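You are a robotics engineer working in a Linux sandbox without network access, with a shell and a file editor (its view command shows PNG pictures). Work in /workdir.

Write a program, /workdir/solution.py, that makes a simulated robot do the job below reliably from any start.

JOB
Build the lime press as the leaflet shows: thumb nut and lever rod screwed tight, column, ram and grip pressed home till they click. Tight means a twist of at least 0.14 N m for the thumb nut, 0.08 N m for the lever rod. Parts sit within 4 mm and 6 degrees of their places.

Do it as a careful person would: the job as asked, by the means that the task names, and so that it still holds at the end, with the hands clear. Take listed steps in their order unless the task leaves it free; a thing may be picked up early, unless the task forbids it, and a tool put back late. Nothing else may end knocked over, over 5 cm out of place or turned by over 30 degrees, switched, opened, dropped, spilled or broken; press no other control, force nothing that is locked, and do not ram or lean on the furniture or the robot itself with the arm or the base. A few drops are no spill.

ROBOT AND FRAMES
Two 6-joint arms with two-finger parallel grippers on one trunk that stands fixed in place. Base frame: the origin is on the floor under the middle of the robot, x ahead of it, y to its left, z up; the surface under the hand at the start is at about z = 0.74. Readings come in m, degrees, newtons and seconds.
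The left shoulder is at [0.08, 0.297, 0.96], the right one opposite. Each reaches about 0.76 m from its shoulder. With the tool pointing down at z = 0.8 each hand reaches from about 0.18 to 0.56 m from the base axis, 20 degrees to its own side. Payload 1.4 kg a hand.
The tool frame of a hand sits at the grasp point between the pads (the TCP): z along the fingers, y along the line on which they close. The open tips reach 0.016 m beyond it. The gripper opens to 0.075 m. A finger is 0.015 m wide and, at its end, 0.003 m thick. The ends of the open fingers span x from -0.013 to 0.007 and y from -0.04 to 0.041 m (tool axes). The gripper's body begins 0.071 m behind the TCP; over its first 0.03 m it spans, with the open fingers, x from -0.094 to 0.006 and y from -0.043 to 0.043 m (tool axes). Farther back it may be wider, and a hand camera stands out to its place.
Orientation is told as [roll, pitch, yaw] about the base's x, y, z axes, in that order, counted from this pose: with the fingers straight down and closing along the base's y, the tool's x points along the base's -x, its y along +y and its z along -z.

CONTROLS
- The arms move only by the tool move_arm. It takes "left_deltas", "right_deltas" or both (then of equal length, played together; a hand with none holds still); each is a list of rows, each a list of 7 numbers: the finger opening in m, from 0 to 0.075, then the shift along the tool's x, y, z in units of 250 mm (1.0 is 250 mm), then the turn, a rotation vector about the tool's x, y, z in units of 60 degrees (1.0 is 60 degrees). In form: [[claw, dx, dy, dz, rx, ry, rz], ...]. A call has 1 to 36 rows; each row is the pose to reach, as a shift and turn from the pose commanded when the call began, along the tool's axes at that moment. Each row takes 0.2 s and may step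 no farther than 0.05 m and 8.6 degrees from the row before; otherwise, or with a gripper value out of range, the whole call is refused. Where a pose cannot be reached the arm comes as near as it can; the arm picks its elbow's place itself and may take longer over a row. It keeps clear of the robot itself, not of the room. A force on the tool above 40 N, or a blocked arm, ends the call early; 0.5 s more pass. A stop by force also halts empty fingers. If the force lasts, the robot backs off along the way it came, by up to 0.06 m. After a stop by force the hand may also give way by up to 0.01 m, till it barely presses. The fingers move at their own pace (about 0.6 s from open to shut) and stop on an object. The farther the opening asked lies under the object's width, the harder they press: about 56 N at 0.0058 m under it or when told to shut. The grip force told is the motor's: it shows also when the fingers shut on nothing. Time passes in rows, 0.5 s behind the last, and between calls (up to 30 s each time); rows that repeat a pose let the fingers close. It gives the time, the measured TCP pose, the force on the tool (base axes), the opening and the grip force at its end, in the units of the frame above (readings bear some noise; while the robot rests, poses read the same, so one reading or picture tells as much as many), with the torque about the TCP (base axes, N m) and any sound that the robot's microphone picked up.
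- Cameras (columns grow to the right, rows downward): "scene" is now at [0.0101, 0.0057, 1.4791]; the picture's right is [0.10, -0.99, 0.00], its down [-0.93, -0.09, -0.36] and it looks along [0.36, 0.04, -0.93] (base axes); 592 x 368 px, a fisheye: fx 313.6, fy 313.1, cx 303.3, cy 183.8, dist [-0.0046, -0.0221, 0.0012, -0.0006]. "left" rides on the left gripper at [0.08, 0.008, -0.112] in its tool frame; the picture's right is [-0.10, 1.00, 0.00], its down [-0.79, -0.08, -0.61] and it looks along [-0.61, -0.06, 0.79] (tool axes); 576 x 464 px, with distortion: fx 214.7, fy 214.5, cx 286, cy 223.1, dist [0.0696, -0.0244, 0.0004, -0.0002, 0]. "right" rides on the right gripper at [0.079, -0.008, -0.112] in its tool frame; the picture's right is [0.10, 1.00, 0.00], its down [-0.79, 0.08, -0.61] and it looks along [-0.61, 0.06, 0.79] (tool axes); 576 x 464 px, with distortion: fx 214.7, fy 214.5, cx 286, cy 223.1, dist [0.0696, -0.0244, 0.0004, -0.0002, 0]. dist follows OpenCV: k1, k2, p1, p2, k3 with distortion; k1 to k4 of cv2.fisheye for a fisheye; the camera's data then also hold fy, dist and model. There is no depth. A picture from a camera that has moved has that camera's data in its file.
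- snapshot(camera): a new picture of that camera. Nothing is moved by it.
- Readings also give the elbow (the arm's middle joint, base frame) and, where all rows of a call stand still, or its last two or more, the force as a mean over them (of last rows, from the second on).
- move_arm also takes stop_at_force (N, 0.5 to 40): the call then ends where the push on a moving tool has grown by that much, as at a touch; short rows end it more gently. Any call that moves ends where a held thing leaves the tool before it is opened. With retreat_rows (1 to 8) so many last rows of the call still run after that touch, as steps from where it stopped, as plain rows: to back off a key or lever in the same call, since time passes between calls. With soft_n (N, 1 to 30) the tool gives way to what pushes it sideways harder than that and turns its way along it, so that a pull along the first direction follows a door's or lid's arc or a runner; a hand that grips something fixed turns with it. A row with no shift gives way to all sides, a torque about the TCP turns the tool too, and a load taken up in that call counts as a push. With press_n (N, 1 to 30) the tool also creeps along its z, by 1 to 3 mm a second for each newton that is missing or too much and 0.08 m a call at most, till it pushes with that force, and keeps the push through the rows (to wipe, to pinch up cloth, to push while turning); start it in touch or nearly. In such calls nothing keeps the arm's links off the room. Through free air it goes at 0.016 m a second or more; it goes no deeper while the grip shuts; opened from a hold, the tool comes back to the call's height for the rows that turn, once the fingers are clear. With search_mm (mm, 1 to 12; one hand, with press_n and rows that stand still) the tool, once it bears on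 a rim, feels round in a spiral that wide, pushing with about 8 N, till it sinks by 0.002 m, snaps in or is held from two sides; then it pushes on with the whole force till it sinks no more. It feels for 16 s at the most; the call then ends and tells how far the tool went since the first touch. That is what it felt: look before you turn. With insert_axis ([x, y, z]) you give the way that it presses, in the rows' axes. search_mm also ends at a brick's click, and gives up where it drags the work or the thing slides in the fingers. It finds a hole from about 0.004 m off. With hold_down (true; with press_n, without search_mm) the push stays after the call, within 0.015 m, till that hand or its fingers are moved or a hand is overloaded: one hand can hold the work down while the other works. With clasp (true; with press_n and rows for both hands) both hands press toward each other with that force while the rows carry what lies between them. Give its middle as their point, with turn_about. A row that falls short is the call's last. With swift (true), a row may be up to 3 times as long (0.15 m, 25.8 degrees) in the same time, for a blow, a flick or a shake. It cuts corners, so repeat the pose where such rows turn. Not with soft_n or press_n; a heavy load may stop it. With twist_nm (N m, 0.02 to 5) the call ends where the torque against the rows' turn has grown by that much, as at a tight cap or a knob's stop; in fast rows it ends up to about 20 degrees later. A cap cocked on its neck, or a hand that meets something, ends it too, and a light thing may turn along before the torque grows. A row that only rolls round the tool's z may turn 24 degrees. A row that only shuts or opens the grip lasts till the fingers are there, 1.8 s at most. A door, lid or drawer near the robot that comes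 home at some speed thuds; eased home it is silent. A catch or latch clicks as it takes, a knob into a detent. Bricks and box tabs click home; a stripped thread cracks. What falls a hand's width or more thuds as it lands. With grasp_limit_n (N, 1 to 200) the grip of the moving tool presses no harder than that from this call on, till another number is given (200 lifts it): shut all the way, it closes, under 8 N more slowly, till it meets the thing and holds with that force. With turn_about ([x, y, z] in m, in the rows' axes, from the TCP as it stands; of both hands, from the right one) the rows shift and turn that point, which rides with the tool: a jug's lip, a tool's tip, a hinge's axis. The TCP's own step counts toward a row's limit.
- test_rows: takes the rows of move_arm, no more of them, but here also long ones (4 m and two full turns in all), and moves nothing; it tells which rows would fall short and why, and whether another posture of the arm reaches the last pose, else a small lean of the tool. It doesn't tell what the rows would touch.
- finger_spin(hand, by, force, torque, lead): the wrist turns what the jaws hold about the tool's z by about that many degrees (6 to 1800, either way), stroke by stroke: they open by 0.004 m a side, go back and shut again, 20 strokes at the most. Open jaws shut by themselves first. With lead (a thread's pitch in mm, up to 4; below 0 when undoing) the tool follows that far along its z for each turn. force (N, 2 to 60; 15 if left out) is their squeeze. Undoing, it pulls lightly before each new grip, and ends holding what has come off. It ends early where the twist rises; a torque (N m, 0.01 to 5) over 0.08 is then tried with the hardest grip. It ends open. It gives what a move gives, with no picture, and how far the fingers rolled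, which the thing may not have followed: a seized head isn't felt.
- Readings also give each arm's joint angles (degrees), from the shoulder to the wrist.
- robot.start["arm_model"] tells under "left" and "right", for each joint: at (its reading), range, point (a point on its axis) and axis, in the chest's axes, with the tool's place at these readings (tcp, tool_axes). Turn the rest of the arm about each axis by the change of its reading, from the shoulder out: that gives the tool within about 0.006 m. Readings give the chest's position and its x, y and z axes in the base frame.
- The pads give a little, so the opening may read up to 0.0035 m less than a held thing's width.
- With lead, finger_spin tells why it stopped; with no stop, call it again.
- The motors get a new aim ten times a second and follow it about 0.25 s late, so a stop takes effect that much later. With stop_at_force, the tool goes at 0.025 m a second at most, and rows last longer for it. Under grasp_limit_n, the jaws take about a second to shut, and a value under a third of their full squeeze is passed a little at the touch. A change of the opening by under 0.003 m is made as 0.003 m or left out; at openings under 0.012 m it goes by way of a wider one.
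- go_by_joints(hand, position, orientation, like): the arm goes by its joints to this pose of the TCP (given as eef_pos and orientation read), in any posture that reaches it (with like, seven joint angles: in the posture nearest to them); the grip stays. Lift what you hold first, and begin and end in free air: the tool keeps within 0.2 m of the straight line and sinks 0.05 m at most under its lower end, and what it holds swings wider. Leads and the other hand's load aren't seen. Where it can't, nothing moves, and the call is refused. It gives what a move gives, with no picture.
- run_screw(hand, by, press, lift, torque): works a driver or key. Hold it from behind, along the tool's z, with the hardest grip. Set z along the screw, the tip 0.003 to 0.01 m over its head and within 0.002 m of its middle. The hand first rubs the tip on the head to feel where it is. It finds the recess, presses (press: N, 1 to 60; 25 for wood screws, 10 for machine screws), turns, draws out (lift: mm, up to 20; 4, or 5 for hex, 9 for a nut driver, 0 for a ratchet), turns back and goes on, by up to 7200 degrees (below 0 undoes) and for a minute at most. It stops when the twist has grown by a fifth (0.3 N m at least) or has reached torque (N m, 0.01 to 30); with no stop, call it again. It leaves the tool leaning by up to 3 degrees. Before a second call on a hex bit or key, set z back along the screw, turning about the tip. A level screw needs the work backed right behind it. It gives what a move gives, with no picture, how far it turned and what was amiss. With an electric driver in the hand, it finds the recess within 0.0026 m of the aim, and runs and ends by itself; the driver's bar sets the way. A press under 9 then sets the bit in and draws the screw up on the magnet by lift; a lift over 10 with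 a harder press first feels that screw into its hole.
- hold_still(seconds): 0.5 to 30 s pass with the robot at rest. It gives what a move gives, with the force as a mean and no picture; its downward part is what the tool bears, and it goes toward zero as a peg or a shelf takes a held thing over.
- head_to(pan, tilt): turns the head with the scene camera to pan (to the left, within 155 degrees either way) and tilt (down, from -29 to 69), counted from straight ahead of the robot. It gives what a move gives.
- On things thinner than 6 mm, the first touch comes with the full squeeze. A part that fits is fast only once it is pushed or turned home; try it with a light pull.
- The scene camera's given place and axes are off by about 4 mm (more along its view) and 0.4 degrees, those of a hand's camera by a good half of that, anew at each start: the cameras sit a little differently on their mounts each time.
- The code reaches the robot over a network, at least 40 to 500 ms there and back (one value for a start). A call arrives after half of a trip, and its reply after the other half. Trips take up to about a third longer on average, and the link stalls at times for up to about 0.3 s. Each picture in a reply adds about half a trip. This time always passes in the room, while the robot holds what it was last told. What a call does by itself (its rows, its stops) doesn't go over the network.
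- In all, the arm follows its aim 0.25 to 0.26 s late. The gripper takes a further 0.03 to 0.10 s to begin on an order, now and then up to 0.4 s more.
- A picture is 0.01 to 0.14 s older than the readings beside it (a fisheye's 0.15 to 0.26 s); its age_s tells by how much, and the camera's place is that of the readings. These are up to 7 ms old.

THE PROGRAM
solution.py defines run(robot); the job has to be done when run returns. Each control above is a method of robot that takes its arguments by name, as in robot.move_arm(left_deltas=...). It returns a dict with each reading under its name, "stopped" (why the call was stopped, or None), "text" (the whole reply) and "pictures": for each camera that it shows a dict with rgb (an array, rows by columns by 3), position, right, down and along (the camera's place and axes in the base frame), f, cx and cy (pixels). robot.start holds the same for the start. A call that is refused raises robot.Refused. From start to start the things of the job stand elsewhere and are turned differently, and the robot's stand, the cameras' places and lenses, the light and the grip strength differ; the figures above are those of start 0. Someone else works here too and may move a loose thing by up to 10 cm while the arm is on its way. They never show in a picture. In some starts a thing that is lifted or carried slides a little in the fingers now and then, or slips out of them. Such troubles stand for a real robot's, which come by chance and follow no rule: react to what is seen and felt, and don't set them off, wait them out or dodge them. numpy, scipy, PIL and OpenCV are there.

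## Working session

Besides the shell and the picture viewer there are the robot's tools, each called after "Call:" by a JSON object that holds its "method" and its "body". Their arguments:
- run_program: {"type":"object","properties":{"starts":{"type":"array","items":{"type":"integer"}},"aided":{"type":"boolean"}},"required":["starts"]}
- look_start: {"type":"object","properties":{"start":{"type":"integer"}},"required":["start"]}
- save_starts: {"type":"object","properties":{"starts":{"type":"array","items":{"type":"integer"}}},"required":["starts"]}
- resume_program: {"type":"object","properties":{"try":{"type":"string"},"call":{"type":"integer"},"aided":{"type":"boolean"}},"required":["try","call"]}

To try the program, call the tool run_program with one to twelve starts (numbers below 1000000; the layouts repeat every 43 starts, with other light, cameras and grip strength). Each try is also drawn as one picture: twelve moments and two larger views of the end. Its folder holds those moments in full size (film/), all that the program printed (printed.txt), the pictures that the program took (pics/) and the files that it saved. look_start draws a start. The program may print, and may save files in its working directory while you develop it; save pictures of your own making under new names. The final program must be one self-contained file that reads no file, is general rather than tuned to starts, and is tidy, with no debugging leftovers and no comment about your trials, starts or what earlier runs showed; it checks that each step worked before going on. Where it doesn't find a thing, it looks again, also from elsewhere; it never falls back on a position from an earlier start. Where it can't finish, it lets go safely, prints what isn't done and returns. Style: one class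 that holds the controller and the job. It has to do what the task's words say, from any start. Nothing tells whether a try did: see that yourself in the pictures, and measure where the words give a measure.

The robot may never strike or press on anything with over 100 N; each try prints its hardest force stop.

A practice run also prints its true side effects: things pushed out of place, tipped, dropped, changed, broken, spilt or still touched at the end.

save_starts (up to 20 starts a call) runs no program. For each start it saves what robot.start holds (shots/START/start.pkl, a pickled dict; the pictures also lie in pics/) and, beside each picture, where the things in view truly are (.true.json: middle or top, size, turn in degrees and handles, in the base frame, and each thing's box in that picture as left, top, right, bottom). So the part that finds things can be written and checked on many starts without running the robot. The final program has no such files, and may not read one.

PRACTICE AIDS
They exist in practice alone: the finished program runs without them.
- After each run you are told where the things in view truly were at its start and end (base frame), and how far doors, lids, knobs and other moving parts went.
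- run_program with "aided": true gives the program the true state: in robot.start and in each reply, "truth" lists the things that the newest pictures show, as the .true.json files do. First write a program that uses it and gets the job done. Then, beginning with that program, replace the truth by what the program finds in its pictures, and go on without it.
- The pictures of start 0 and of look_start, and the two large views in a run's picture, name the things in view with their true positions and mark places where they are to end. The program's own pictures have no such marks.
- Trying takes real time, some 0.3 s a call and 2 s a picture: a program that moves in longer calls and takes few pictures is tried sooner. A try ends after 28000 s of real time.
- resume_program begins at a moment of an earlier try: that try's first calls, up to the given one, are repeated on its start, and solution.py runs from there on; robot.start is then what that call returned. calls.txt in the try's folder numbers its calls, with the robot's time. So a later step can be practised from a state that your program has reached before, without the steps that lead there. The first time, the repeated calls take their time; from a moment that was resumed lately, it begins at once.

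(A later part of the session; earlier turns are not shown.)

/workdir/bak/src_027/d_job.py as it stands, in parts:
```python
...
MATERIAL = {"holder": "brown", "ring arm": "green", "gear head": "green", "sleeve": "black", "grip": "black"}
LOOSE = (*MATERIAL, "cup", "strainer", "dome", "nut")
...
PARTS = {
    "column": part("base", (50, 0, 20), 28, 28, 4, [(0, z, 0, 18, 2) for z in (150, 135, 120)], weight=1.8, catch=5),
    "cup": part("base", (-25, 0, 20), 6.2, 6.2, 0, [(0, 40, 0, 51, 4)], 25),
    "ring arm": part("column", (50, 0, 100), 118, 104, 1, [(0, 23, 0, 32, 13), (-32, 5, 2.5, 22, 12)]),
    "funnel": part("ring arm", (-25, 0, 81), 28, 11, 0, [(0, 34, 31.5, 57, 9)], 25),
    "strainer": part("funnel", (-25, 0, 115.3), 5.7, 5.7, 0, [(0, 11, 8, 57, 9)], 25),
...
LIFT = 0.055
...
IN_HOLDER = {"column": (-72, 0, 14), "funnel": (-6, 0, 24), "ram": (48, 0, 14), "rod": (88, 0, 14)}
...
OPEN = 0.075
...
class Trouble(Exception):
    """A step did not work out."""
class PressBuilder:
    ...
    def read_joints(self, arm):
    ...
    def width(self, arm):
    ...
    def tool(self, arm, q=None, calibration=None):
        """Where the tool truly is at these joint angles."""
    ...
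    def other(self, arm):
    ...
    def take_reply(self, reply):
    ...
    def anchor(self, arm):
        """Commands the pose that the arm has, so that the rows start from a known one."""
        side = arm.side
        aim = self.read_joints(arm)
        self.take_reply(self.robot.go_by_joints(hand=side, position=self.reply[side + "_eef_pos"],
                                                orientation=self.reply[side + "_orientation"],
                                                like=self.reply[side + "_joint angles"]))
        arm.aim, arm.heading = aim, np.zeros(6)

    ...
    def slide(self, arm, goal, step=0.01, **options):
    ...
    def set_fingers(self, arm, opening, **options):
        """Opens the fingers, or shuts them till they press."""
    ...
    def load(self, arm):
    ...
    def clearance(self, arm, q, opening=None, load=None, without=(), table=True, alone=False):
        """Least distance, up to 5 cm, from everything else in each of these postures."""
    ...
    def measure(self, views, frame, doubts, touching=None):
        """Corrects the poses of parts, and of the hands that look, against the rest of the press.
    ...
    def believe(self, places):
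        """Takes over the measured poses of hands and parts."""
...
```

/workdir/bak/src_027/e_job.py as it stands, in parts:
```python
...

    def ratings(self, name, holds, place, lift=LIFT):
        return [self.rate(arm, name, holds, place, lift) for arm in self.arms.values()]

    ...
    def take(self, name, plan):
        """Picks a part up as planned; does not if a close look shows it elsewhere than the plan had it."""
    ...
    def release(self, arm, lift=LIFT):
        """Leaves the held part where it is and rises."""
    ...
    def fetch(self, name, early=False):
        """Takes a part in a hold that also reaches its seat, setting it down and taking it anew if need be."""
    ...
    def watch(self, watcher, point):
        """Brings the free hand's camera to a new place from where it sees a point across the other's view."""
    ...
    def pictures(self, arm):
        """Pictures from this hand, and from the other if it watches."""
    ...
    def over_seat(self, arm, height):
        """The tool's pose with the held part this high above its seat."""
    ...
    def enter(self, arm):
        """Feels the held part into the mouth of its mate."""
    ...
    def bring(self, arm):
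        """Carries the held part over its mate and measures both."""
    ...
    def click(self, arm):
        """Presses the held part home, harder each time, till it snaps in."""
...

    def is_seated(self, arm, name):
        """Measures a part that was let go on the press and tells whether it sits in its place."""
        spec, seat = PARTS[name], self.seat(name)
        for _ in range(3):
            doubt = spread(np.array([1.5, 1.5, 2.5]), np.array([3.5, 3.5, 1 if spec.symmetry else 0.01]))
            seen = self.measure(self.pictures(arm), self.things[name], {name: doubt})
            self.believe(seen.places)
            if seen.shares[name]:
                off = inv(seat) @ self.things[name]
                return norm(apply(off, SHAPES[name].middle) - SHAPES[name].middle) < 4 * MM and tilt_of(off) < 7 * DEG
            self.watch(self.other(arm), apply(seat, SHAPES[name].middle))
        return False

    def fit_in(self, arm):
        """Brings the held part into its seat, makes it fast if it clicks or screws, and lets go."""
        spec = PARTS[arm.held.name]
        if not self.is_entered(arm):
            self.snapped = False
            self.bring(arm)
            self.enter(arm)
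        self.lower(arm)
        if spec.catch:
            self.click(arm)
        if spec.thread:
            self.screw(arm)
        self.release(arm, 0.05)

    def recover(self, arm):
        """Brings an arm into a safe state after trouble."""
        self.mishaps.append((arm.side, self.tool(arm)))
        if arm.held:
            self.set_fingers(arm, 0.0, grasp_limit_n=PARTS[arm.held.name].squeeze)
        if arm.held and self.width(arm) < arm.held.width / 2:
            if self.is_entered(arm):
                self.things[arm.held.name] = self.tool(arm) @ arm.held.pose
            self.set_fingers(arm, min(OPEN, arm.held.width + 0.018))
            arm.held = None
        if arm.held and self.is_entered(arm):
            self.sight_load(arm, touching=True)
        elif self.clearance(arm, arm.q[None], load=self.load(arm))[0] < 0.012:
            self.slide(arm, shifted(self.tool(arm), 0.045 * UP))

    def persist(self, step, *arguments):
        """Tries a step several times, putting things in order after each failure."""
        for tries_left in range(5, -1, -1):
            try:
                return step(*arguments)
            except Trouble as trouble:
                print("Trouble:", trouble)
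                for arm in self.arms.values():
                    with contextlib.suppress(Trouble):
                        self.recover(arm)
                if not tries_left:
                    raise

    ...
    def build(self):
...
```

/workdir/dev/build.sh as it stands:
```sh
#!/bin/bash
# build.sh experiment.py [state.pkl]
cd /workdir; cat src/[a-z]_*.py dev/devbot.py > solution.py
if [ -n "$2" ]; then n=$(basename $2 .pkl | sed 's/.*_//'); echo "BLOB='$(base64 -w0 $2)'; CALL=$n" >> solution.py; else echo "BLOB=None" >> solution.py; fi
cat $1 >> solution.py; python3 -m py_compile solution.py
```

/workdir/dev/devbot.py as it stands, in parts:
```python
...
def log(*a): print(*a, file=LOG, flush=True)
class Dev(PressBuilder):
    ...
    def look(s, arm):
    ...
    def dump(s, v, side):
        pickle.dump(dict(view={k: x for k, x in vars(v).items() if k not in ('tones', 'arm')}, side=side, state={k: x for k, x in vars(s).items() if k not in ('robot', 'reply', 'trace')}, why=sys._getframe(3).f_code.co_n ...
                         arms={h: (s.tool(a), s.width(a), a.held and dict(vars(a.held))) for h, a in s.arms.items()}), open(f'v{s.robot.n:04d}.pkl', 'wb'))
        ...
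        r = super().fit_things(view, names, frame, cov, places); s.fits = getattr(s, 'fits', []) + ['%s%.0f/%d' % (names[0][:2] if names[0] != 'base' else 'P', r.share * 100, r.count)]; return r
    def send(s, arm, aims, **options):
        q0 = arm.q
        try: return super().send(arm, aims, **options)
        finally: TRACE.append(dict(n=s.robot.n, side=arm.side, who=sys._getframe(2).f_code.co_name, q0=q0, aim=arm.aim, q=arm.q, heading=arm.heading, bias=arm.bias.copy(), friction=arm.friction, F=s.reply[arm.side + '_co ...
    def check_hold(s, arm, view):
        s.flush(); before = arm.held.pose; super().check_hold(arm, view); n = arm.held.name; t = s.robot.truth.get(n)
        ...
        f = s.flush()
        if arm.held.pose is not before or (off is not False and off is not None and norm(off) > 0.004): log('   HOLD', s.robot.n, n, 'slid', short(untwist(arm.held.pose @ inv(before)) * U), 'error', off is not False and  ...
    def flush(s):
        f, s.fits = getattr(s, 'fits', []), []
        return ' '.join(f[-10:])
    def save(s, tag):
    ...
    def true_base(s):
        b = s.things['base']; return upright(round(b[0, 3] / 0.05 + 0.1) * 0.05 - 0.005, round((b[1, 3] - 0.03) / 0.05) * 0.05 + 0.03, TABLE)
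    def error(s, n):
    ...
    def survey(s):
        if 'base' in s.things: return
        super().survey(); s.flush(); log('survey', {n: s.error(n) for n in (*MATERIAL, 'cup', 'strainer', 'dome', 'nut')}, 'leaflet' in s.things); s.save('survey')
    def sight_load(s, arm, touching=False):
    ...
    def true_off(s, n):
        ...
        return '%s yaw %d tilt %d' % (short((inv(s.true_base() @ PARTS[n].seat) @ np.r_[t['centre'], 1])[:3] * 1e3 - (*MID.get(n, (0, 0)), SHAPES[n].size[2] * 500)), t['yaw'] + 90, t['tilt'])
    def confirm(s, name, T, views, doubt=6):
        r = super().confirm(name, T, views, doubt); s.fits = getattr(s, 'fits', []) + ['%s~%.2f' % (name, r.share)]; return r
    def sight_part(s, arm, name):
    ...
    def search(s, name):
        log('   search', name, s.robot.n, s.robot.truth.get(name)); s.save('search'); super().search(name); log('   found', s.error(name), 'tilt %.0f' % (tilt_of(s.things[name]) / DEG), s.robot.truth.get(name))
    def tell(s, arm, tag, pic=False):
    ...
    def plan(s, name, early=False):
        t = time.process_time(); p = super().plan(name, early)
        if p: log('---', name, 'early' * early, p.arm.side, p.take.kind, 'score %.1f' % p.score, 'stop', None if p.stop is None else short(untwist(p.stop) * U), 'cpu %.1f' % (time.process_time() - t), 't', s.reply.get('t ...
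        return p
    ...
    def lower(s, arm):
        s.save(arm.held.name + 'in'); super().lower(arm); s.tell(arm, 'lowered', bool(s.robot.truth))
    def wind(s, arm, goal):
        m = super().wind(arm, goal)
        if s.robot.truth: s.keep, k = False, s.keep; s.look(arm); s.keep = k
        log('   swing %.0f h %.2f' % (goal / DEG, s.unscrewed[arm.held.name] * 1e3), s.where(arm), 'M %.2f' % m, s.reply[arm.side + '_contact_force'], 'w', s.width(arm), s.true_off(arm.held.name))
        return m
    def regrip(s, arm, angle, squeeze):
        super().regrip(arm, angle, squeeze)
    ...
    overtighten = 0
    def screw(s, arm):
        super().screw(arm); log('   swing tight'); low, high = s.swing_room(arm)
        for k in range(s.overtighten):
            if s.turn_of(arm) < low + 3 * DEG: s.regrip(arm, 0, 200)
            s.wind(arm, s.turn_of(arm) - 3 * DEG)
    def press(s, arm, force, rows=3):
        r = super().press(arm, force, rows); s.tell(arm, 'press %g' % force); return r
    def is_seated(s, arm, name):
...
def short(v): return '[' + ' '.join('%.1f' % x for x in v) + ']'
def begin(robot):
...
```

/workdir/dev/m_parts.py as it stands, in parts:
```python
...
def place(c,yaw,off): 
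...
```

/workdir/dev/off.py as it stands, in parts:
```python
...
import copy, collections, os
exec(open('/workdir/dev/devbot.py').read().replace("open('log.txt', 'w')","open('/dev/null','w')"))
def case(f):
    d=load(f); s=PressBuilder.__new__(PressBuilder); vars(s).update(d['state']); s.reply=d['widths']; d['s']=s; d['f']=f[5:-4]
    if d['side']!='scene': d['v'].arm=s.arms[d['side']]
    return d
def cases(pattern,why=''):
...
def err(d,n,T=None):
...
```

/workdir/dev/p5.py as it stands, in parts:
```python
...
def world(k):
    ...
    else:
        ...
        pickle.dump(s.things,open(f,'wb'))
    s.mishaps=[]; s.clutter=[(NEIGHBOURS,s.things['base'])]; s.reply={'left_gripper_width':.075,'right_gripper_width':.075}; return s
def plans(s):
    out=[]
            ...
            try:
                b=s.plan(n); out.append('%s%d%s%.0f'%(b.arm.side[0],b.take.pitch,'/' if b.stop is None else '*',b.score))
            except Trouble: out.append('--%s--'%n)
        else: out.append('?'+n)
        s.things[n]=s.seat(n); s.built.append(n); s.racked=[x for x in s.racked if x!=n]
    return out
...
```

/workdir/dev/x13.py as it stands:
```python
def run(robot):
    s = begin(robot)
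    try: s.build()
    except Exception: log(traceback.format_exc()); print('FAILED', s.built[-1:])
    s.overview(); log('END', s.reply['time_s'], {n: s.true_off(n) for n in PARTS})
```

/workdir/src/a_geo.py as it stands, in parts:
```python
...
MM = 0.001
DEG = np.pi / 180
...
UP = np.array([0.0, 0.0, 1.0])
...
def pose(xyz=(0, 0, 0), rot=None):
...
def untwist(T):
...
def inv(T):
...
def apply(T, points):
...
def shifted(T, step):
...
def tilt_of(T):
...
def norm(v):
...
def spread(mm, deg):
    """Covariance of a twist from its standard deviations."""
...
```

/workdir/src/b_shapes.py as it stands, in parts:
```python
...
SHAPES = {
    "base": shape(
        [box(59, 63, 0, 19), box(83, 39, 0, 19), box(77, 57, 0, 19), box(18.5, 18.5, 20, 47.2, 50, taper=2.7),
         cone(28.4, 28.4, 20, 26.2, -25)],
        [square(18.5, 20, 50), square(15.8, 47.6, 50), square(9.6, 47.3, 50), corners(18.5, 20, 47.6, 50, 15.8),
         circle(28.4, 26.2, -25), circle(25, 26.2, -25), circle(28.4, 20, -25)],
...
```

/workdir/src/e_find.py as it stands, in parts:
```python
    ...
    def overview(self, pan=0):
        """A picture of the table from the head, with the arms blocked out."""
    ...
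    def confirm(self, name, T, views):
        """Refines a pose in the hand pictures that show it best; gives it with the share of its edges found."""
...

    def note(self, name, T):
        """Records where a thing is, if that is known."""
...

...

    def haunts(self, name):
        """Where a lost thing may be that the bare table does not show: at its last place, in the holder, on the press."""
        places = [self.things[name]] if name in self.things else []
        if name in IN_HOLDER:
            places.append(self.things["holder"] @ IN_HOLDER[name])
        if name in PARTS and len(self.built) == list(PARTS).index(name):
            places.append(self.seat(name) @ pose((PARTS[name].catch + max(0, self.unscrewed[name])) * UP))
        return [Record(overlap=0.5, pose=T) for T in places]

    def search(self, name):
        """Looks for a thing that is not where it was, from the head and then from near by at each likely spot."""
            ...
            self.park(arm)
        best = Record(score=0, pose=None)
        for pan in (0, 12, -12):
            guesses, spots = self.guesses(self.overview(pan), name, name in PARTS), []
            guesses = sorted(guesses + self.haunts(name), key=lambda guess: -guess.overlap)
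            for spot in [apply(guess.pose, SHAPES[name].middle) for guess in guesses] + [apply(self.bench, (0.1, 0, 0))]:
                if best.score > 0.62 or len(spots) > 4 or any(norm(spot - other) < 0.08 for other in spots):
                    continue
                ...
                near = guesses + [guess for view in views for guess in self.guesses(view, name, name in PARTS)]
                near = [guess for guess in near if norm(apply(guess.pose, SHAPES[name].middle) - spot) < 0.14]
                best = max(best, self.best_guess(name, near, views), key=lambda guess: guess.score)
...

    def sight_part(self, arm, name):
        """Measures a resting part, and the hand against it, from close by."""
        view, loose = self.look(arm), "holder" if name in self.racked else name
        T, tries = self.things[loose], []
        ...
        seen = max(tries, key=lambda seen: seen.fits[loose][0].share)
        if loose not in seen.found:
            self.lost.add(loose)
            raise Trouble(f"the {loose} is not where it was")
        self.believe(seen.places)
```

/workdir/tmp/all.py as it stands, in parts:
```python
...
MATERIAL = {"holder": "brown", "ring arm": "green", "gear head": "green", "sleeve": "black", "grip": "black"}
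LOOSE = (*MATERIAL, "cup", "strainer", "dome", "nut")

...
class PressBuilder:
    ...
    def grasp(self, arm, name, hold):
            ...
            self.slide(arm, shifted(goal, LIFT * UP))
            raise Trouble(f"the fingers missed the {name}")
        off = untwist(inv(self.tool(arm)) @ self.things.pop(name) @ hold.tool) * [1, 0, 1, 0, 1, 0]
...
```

```bash
cd /workdir && cat > dev/ed.py <<'E'
def sub(f,a,b,n=1):
    s=open(f).read(); assert s.count(a)>=1,(f,a[:60]); assert n!=1 or s.count(a)==1,(f,a[:60],s.count(a)); open(f,'w').write(s.replace(a,b))
def cut(f,a,b,new):
    s=open(f).read(); i=s.index(a); j=s.index(b,i) if b else len(s); open(f,'w').write(s[:i]+new+s[j:])
A,B,C,D,F,J,V=['/workdir/'+x for x in('src/a_geo.py','src/b_shapes.py','src/c_vision.py','src/d_job.py','src/e_find.py','src/e_job.py','dev/devbot.py')]
E
cd dev && python3 - <<'E'
from ed import *
cut(D,'''        side = arm.side
        aim = self.read_joints(arm)''','    def send(','''        side, arm.aim, arm.heading = arm.side, self.read_joints(arm), np.zeros(6)
        self.take_reply(self.robot.go_by_joints(hand=side, position=self.reply[side + "_eef_pos"],
                                                orientation=self.reply[side + "_orientation"],
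                                                like=self.reply[side + "_joint angles"]))

''')
sub(J,'''            turns = range(0, 360, 30) if spec.symmetry == 1 or tilt_of(source) > 0.3 else (0, 30, 60)
''','''            turns = range(0, 360 if tilt_of(source) > 0.3 else 360 // spec.symmetry if spec.symmetry else 1, 30)
''')
cut(F,'    def haunts(','    def search(','''    def haunts(self, name):
        """Where a lost thing may be apart from the bare table: at its last place, in the holder or on the press."""
        places = [self.things[name]] if name in self.things else []
        if name in IN_HOLDER:
            places.append(self.things["holder"] @ IN_HOLDER[name])
        if name in PARTS and len(self.built) == list(PARTS).index(name):
            places.append(self.dropped_in(name))
        return [Record(overlap=0.5, pose=T) for T in places]

''')
sub(F,'''            for spot in [apply(guess.pose, SHAPES[name].middle) for guess in guesses] + [apply(self.bench, (0.1, 0, 0))]:
''','''            for spot in [apply(guess.pose, middle) for guess in guesses] + [apply(self.bench, (0.1, 0, 0))]:
''')
sub(F,"norm(apply(guess.pose, SHAPES[name].middle) - spot)","norm(apply(guess.pose, middle) - spot)")
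sub(F,"        best = Record(score=0, pose=None)\n","        best, middle = Record(score=0, pose=None), SHAPES[name].middle\n")
sub(J,'''    def ratings(''','''    def dropped_in(self, name):
        """Where a part comes to rest if it is let go in its mate."""
        return self.seat(name) @ pose((PARTS[name].catch * (not self.snapped) + max(0, self.unscrewed[name])) * UP)

    def ratings(''')
cut(J,'    def check_seat(','    def persist(','''    def is_seated(self, arm, name):
        """Measures a part that was let go on the press and tells whether it sits in its place."""
        spec, form, seat = PARTS[name], SHAPES[name], self.seat(name)
        doubt = spread(np.array([1.5, 1.5, 2.5]), np.array([3.5, 3.5, 1 if spec.symmetry else 0.01]))
        for attempt in range(3):
            if attempt:
                self.watch(self.other(arm), apply(seat, form.middle))
            views, tries = self.pictures(arm), []
            for self.things[name] in (seat, self.things[name]):
                tries.append(self.measure(views, seat, {name: doubt}))
            seen = max(tries, key=lambda seen: sum(each.share for each in seen.fits[name]))
            off = apply(seen.places[name], form.skin) - apply(seat, form.skin)
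            if name in seen.found and off[:, 2].max() < 3.5 * MM and norm(off.mean(0)) < 6 * MM:
                self.believe(seen.places)
                return True
        self.things[name] = shifted(seat, max(0, off[:, 2].mean()) * UP)
        return False

    def install(self, name):
        """Brings a part into its seat, makes it fast if it clicks or screws, and lets go."""
        spec = PARTS[name]
        if "base" in self.lost:
            self.search("base")
        arm = next((arm for arm in self.arms.values() if arm.held), None) or self.fetch(name)
        if not arm.held.entered:
            self.bring(arm)
            self.enter(arm)
            arm.held.entered = True
        self.lower(arm)
        if spec.catch:
            self.click(arm)
        if spec.thread:
            self.screw(arm)
        self.release(arm, self.tool(arm) @ arm.held.pose, 0.05)
        if not self.is_seated(arm, name):
            if not (spec.catch or spec.thread):
                raise Trouble(f"the {name} does not sit in its place")
            self.things[name] = self.seat(name)
        self.built[name], self.snapped = inv(self.things["base"]) @ self.things[name], False

    def check_grip(self, arm):
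        """Shuts the fingers on what they should hold; opens them if that is gone, or if they hold nothing."""
        held = arm.held
        if held:
            self.set_fingers(arm, 0.0, grasp_limit_n=PARTS[held.name].squeeze)
        if held and self.width(arm) < min(held.width / 2, 7 * MM):
            self.things[held.name], arm.held = self.dropped_in(held.name) if held.entered else held.source, None
            if not held.entered:
                self.lost.add(held.name)
        if not arm.held and not arm.opening:
            self.set_fingers(arm, min(OPEN, (held.width if held else self.width(arm)) + 0.02))

    def recover(self, arm):
        """Brings an arm into a safe state after trouble; after the second with one hold, it gives that hold up."""
        self.mishaps.append((arm.side, self.tool(arm)))
        self.check_grip(arm)
        held = arm.held
        if held:
            held.troubles += 1
        if held and held.entered:
            with contextlib.suppress(Trouble):
                self.sight_load(arm, touching=True)
            spec, height = PARTS[held.name], self.height(arm)
            if "base" in self.lost or held.troubles > 1 and height < spec.catch + spec.thread + 4 * MM:
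                self.release(arm, self.dropped_in(held.name))
            elif held.troubles > 1:
                self.slide(arm, self.over_seat(arm, spec.clear + 0.02), 0.006)
                held.entered = False
            return
        if self.clearance(arm, arm.q[None], load=self.load(arm))[0] < 0.012 or self.strain(arm) > TOUCH:
            self.slide(arm, shifted(self.tool(arm), 0.045 * UP))
        if held and held.troubles > 1 and held.racked is None:
            self.put_back(arm)

''')
# dev layer
cut(V,'    def check_hold(','    def flush(','''    def check_hold(s, arm, views, doubts, touching=False):
        before = arm.held.pose; r = super().check_hold(arm, views, doubts, touching); s.flush(); n = arm.held.name; t = s.robot.truth.get(n)
        s.fits = ['%s%.0f/%d' % (k[:2], f.share * 100, f.count) for k, fs in r.fits.items() for f in fs] + ['worth %.2f' % r.worth]
        off = apply(inv(s.things['base']) @ r.places[n], SHAPES[n].middle) - apply(inv(s.true_base()), t['centre']) if t and t['n'] >= s.robot.n - 1 else np.zeros(3)
        if r.slid or norm(off) > 0.005 or r.worth < 0.36: log('   HOLD', s.robot.n, len(views), n, 'slid' if r.slid else 'same', short(untwist(r.pose @ inv(before)) * U), 'error', short(off * 1e3), t and t['tilt'], ' '.join(s.fits))
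        return r
''')
sub(V,"def confirm(s, name, T, views, doubt=6):\n        r = super().confirm(name, T, views, doubt)","def confirm(s, name, T, views):\n        r = super().confirm(name, T, views)")
sub(V,"for n in (*MATERIAL, 'cup', 'strainer', 'dome', 'nut')}","for n in LOOSE}")
sub(V,"b = s.things['base']; return upright","b = s.bench; return upright")
sub(V,"built=list(s.built), racked=list(s.racked), ","")
sub(V,"'tilt %.0f' % (tilt_of(s.things[name]) / DEG), s.robot.truth.get(name))","'tilt %.0f' % (tilt_of(s.things[name]) / DEG), 'true tilt', s.robot.truth.get(name, {}).get('tilt'), s.flush())")
sub(V,"log('   search', name, s.robot.n, s.robot.truth.get(name))","log('   search', name, s.robot.n, s.error(name))")
sub(V,"if p: log('---'","if p and np.isfinite(p.score): log('---'")
cut(V,"    def regrip(","    def press(",'''    def screw(s, arm):
        super().screw(arm); log('   swing tight'); log('   tight', s.robot.n, '%.2f' % (s.unscrewed[arm.held.name] * 1e3), s.reply[arm.side + '_moment'][2])
    def put_down(s, arm, *a):
        n = arm.held.name; super().put_down(arm, *a); log('   put down', s.robot.n, n)
''')
sub(V,"        if s.robot.truth: s.keep, k = False, s.keep; s.look(arm); s.keep = k\n","")
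sub(V,"s.tell(arm, 'lowered', bool(s.robot.truth))","s.tell(arm, 'lowered')")
sub('/workdir/dev/off.py',"d['s']=s;","d['s']=s; upgrade(s);")
sub('/workdir/dev/off.py',"def case(f):",'''def upgrade(s):
    if hasattr(s,'lost'): return
    s.lost=set(); s.bench=s.things.get('base'); s.racked={n:IN_HOLDER[n] for n in s.racked}; s.built={n:inv(s.bench)@s.things[n] for n in s.built}
    for a in s.arms.values():
        if getattr(a,'held',None): a.held.taken=a.held.pose
def case(f):''')
sub('/workdir/dev/p5.py',"s.mishaps=[];","s.mishaps=[]; s.racked=dict(IN_HOLDER); s.built={}; s.lost=set(); s.bench=s.things['base'];")
sub('/workdir/dev/p5.py',"out.append('%s%d%s%.0f'%(b.arm.side[0],b.take.pitch,","out.append('--'+n if not np.isfinite(b.score) else '%s%s%d%s%.0f'%(b.arm.side[0],'abc'[b.take.kind[0]],b.take.pitch,")
sub('/workdir/dev/p5.py',"s.built.append(n); s.racked=[x for x in s.racked if x!=n]","s.built[n]=PARTS[n].seat; s.racked.pop(n,0)")
open('x13.py','w').write('''def run(robot):
    s = begin(robot)
    try: s.build()
    except Exception: log(traceback.format_exc()); print('CRASH')
    print('built', len(s.built)); s.save('end'); s.overview(); log('END', s.reply['time_s'], {n: s.true_off(n) for n in PARTS})
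''')
E
cd ..; export OMP_NUM_THREADS=1 OPENBLAS_NUM_THREADS=1; cat > dev/t4.py <<'E'
"""sight_part offline: shares where the part is, and where it is not"""
from off import *
rng=np.random.default_rng(0); S=collections.defaultdict(list); N=collections.defaultdict(list)
for d in cases(sys.argv[1],'sight_part'):
    s=d['s']; arm=s.arms[d['side']]; s.look=lambda a:d['v']; tool=s.tool(arm)
    n=min((k for k in s.things if k in PARTS and k not in s.built),key=lambda k:norm(apply(s.things[k],PARTS[k].grasps[0,:3])-tool[:3,3]+LIFT*UP))
    e=err(d,n)
    if e is None or norm(e)>12: continue
    loose='holder' if n in s.racked else n; keep=dict(s.things); R=[]; m=s.measure
    def spy(*a,**k): R.append(m(*a,**k)); return R[-1]
    s.measure=spy
    try: s.sight_part(arm,n)
    except Trouble: pass
    b=max(R,key=lambda r:r.fits[loose][0].share); rel=(inv(s.tool(arm))@s.things[n]); 
    S[n].append((round(b.fits[loose][0].share,2),round(b.fits[n][0].share,2),round(norm(untwist(arm.trim)[:3])*1e3,1),round(norm(err(d,n)),1),d['f']))
    arm.trim=np.eye(4); s.things=keep; R.clear(); a=rng.uniform(0,6.3); s.note(loose,shifted(keep[loose],rng.uniform(0.03,0.1)*np.array([np.cos(a),np.sin(a),0])))
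    try: s.sight_part(arm,n)
    except Trouble: pass
    N[n].append(round(max(r.fits[loose][0].share for r in R),2))
for n,v in S.items(): print(n,len(v),'low',[x[:2] for x in sorted(v)[:4]],'med',np.median([x[:2] for x in v],0),'trim',max(x[2] for x in v),'err',sorted(x[3] for x in v)[-3:],'absent',sorted(N[n])[-4:])
E
python3 dev/t4.py '02[67]_start*' & python3 dev/p5.py 1 2 3 5 8 9 12 13 14 16 17 19; wait
```

```text
 1 lc35/6 ra35/5 lb35/3 la35/4 la25/5 la25/6 la25/5 lb25/6 la35/5 ra45/5 la45/4 la-120*3
column 12 low [(np.float64(0.37), np.float64(0.48)), (np.float64(0.4), np.float64(0.49)), (np.float64(0.43), np.float64(0.57)), (np.float64(0.44), np.float64(0.49))] med [0.46 0.55] trim 1.1 err [np.float64(1.7), np.float64(1.8), np.float64(2.0)] absent [np.float64(0.19), np.float64(0.21), np.float64(0.22), np.float64(0.28)]
cup 13 low [(np.float64(0.49), np.float64(0.49)), (np.float64(0.5), np.float64(0.5)), (np.float64(0.52), np.float64(0.52)), (np.float64(0.52), np.float64(0.52))] med [0.54 0.54] trim 1.4 err [np.float64(1.9), np.float64(3.3), np.float64(3.4)] absent [np.float64(0.19), np.float64(0.2), np.float64(0.21), np.float64(0.23)]
ring arm 17 low [(np.float64(0.49), np.float64(0.49)), (np.float64(0.5), np.float64(0.5)), (np.float64(0.52), np.float64(0.52)), (np.float64(0.53), np.float64(0.53))] med [0.57 0.57] trim 2.3 err [np.float64(3.2), np.float64(3.3), np.float64(3.8)] absent [np.float64(0.19), np.float64(0.22), np.float64(0.26), np.float64(0.26)]
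funnel 14 low [(np.float64(0.34), np.float64(0.34)), (np.float64(0.42), np.float64(0.41)), (np.float64(0.43), np.float64(0.5)), (np.float64(0.45), np.float64(0.42))] med [0.47 0.47] trim 1.2 err [np.float64(4.8), np.float64(7.7), np.float64(8.2)] absent [np.float64(0.21), np.float64(0.22), np.float64(0.23), np.float64(0.28)]
strainer 14 low [(np.float64(0.3), np.float64(0.3)), (np.float64(0.33), np.float64(0.33)), (np.float64(0.39), np.float64(0.39)), (np.float64(0.41), np.float64(0.41))] med [0.42 0.42] trim 1.8 err [np.float64(3.5), np.float64(3.6), np.float64(3.9)] absent [np.float64(0.17), np.float64(0.17), np.float64(0.19), np.float64(0.21)]
dome 11 low [(np.float64(0.34), np.float64(0.34)), (np.float64(0.35), np.float64(0.35)), (np.float64(0.36), np.float64(0.36)), (np.float64(0.4), np.float64(0.4))] med [0.46 0.46] trim 1.0 err [np.float64(2.2), np.float64(2.6), np.float64(3.6)] absent [np.float64(0.18), np.float64(0.21), np.float64(0.25), np.float64(0.26)]
sleeve 11 low [(np.float64(0.64), np.float64(0.64)), (np.float64(0.66), np.float64(0.66)), (np.float64(0.66), np.float64(0.66)), (np.float64(0.67), np.float64(0.67))] med [0.69 0.69] trim 1.5 err [np.float64(2.0), np.float64(2.4), np.float64(3.1)] absent [np.float64(0.21), np.float64(0.23), np.float64(0.24), np.float64(0.33)]
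gear head 15 low [(np.float64(0.51), np.float64(0.51)), (np.float64(0.52), np.float64(0.52)), (np.float64(0.52), np.float64(0.52)), (np.float64(0.53), np.float64(0.53))] med [0.57 0.57] trim 2.0 err [np.float64(2.5), np.float64(2.8), np.float64(3.1)] absent [np.float64(0.19), np.float64(0.23), np.float64(0.23), np.float64(0.26)]
nut 7 low [(np.float64(0.45), np.float64(0.45)), (np.float64(0.46), np.float64(0.46)), (np.float64(0.48), np.float64(0.48)), (np.float64(0.5), np.float64(0.5))] med [0.5 0.5] trim 1.2 err [np.float64(1.2), np.float64(1.6), np.float64(1.8)] absent [np.float64(0.09), np.float64(0.1), np.float64(0.13), np.float64(0.2)]
ram 6 low [(np.float64(0.5), np.float64(0.52)), (np.float64(0.52), np.float64(0.58)), (np.float64(0.52), np.float64(0.59)), (np.float64(0.54), np.float64(0.49))] med [0.53 0.55] trim 0.5 err [np.float64(1.3), np.float64(1.6), np.float64(7.6)] absent [np.float64(0.17), np.float64(0.3), np.float64(0.35), np.float64(0.37)]
rod 6 low [(np.float64(0.39), np.float64(0.49)), (np.float64(0.46), np.float64(0.43)), (np.float64(0.51), np.float64(0.44)), (np.float64(0.51), np.float64(0.54))] med [0.51 0.47] trim 2.2 err [np.float64(1.7), np.float64(1.8), np.float64(5.9)] absent [np.float64(0.19), np.float64(0.23), np.float64(0.25), np.float64(0.41)]
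grip 8 low [(np.float64(0.68), np.float64(0.68)), (np.float64(0.73), np.float64(0.73)), (np.float64(0.82), np.float64(0.82)), (np.float64(0.83), np.float64(0.83))] med [0.83 0.83] trim 1.0 err [np.float64(1.6), np.float64(1.7), np.float64(1.7)] absent [np.float64(0.27), np.float64(0.29), np.float64(0.33), np.float64(0.4)]Traceback (most recent call last):
  File "/workdir/dev/p5.py", line 27, in <module>
    s=world(k); print('%2d'%k,' '.join('%-6s'%o for o in plans(s)),flush=True)
                                                         ~~~~~^^^
  File "/workdir/dev/p5.py", line 20, in plans
    b=s.plan(n); out.append('--'+n if not np.isfinite(b.score) else '%s%s%d%s%.0f'%(b.arm.side[0],'abc'[b.take.kind[0]],b.take.pitch,'/' if b.stop is None else '*',b.score))
  File "<string>", line 94, in plan
  File "/workdir/tmp/all.py", line 1490, in plan
    rests = [source] + [np.eye(4)] * (tilt_of(source) > 0.3 and name not in (*IN_HOLDER, "grip"))
                       ~~~~~~~~~~~~^~~~~~~~~~~~~~~~~~~~~~~~~~~~~~~~~~~~~~~~~~~~~~~~~~~~~~~~~~~~~~
TypeError: can't multiply sequence by non-int of type 'numpy.bool'
```

```bash
cd /workdir/dev && python3 - <<'E'
from ed import *
sub(J,'''            rests = [source] + [np.eye(4)] * (tilt_of(source) > 0.3 and name not in (*IN_HOLDER, "grip"))
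            turns = range(0, 360 if tilt_of(source) > 0.3 else''','''            lying = tilt_of(source) > 0.3
            rests = (source, np.eye(4)) if lying and name not in (*IN_HOLDER, "grip") else (source,)
            turns = range(0, 360 if lying else''')
sub(D,'LOOSE = (','RECOGNISED = {"steel": 0.27, "brown": 0.33, "green": 0.38, "black": 0.48}\nLOOSE = (')
sub(F,'''        if loose not in seen.found:
            self.lost.add(loose)
            raise Trouble(f"the {loose} is not where it was")
''','''        if seen.fits[loose][0].share < RECOGNISED[MATERIAL.get(loose, "steel")]:
            raise self.lose(name, f"the {loose} is not where it was")
''')
sub(F,'''view, loose = self.look(arm), "holder" if name in self.racked else name''','''view, loose = self.look(arm), self.carrier(name)''')
sub(F,'''    def note(''','''    def carrier(self, name):
        return "holder" if name in self.racked else name

    def lose(self, name, why):
        """Notes that a thing has to be searched for; gives the trouble to raise."""
        self.lost.add(self.carrier(name))
        return Trouble(why)

    def note(''')
sub(J,'raise Trouble(f"the fingers do not get round','raise self.lose(name, f"the fingers do not get round')
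sub(J,'raise Trouble(f"the fingers missed','raise self.lose(name, f"the fingers missed')
sub(J,'''            loose = "holder" if name in self.racked else name
            if loose in self.lost:
                self.search(loose)
''','''            if self.carrier(name) in self.lost:
                self.search(self.carrier(name))
''')
sub(J,'''                self.lost.add(loose)
                raise Trouble(f"neither''','''                raise self.lose(name, f"neither''')
sub(J,'''            self.lost.add("base")
            raise Trouble("the base''','''            raise self.lose("base", "the base''')
E
cd ..; export OMP_NUM_THREADS=1 OPENBLAS_NUM_THREADS=1; python3 dev/p5.py 1 2 3 5 8 9 > tmp/o1 2>&1 & python3 dev/p5.py 12 13 14 16 17 19 > tmp/o2 2>&1; wait; cat tmp/o1 tmp/o2; grep -h "^survey" runs/02[67]_start*/log.txt | awk '{printf "%s ",$NF}'
```

```text
 1 lc35/6 ra35/5 lb35/3 la35/4 la25/5 la25/6 la25/5 lb25/6 la35/5 ra45/5 la45/4 la-120*3
 2 ra25/6 la35/6 lb45/5 ra25/5 ra25/5 ?dome  la25*4 lb45/5 ra35/5 ra35/5 ra25/5 ra65/4
 3 early:sleeve la35/6 la-15/5 la15*3 la25/5 la25/5 la25/6 la25/5 lb15*4 ra45/4 la35/5 la35/5 rb55/4
 5 ra35/6 ra35/6 la25*3 ra25/5 la25/5 ra25/6 la45/5 la0*4  ra35/5 ra35/5 ra35/5 rb-60/3
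 8 rb55/5 ra35/6 la45*3 ra35/4 la25/5 ra35/5 la45/4 lb0*4  la35/5 ra45/5 ra45/4 la78/4
 9 lc55/5 la35/6 la35*3 la55/4 la25/5 la25/6 la35/5 lb35/6 la35/5 ra55/4 ra55/4 rb-60*3
12 lc45/5 la-15/5 la45/3 ra35/4 la25/5 ra35/5 la25/5 la15/3 la25/5 ra45/5 ra45/4 rb90/4
13 ra25/6 la35/6 la45/4 ra25/5 la-30/3 ra25/6 ra35/5 la-15*4 ra25/5 ra35/5 ra25/5 ra120*3
14 lc45/5 la35/6 lb45/5 la45/4 la25/5 la35/5 la35/5 lb25/6 la35/5 la55/4 la55/4 lb55/3
16 ra25/6 ra-15/4 lb35/3 ra25/5 la25/4 ra25/6 ra35/5 lb-15*4 la-15*3 ra35/5 ra25/5 rb55/4
17 rb25/6 ra35/6 rb45/4 ra25/5 la25/5 ra25/6 ra45/4 lb35/5 ra35/5 ra35/5 ra35/5 rb90/4
19 rc35/6 la35/6 la25*3 ra25/5 ra35/5 ra25/6 ra45/4 ra45/5 ra45/4 ra35/5 ra35/5 rb55/4
True True True True True True True True True True True True 
```

```bash
cd /workdir; export OMP_NUM_THREADS=1 OPENBLAS_NUM_THREADS=1; cat > dev/t5.py <<'E'
from off import *
last=None; k=0
for d in cases(sys.argv[1]):
    if d['side']=='scene': continue
    s=d['s']; arm=s.arms[d['side']]
    if 'is_seated' in d['why'] or 'sight_load' in d['why']:
        if last is None or last['why']!=d['why'] or last['side']==d['side']: last=d; continue
        a=s.other(arm); last['v'].arm=a; views=[last['v'],d['v']]; last=None; s.pictures=lambda x:views; s.watch=lambda *a:None; t=time.time()
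        if a.held and k%5==0: n=a.held.name; r=s.sight_load(a); print('load',n,r,err(d,n),'%.1fs'%(time.time()-t))
        elif not a.held: n=list(PARTS)[len(s.built)]; r=s.is_seated(a,n); print('seat',n,r,err(d,n),d['truth'].get(n,{}).get('tilt')) if not r or k%6==0 else 0
        k+=1
E
python3 dev/t5.py '027_start1[26]' 2>&1 | tail -22 & python3 dev/t5.py '026_start[38]' 2>&1 | grep -E "False|Error|line"; wait; python3 -m pyflakes tmp/all.py 2>&1 | head -5; dev/build.sh dev/x13.py
```

```text
load column True [0.31 0.4  0.18] 1.4s
load funnel True [-0.5  -0.52 -0.62] 1.3s
seat funnel True [ 0.4   0.16 -0.4 ] 1
load dome True [-0.31 -0.53  0.04] 1.2s
seat dome True [ 0.06 -0.71 -0.11] 1
load gear head True [-1.32 -0.82 -1.02] 2.3s
load ram True [ 1.09  0.55 -0.51] 1.9s
seat ring arm True [ 0.38 -0.93 -0.69] 1
python3.13: No module named pyflakes
```

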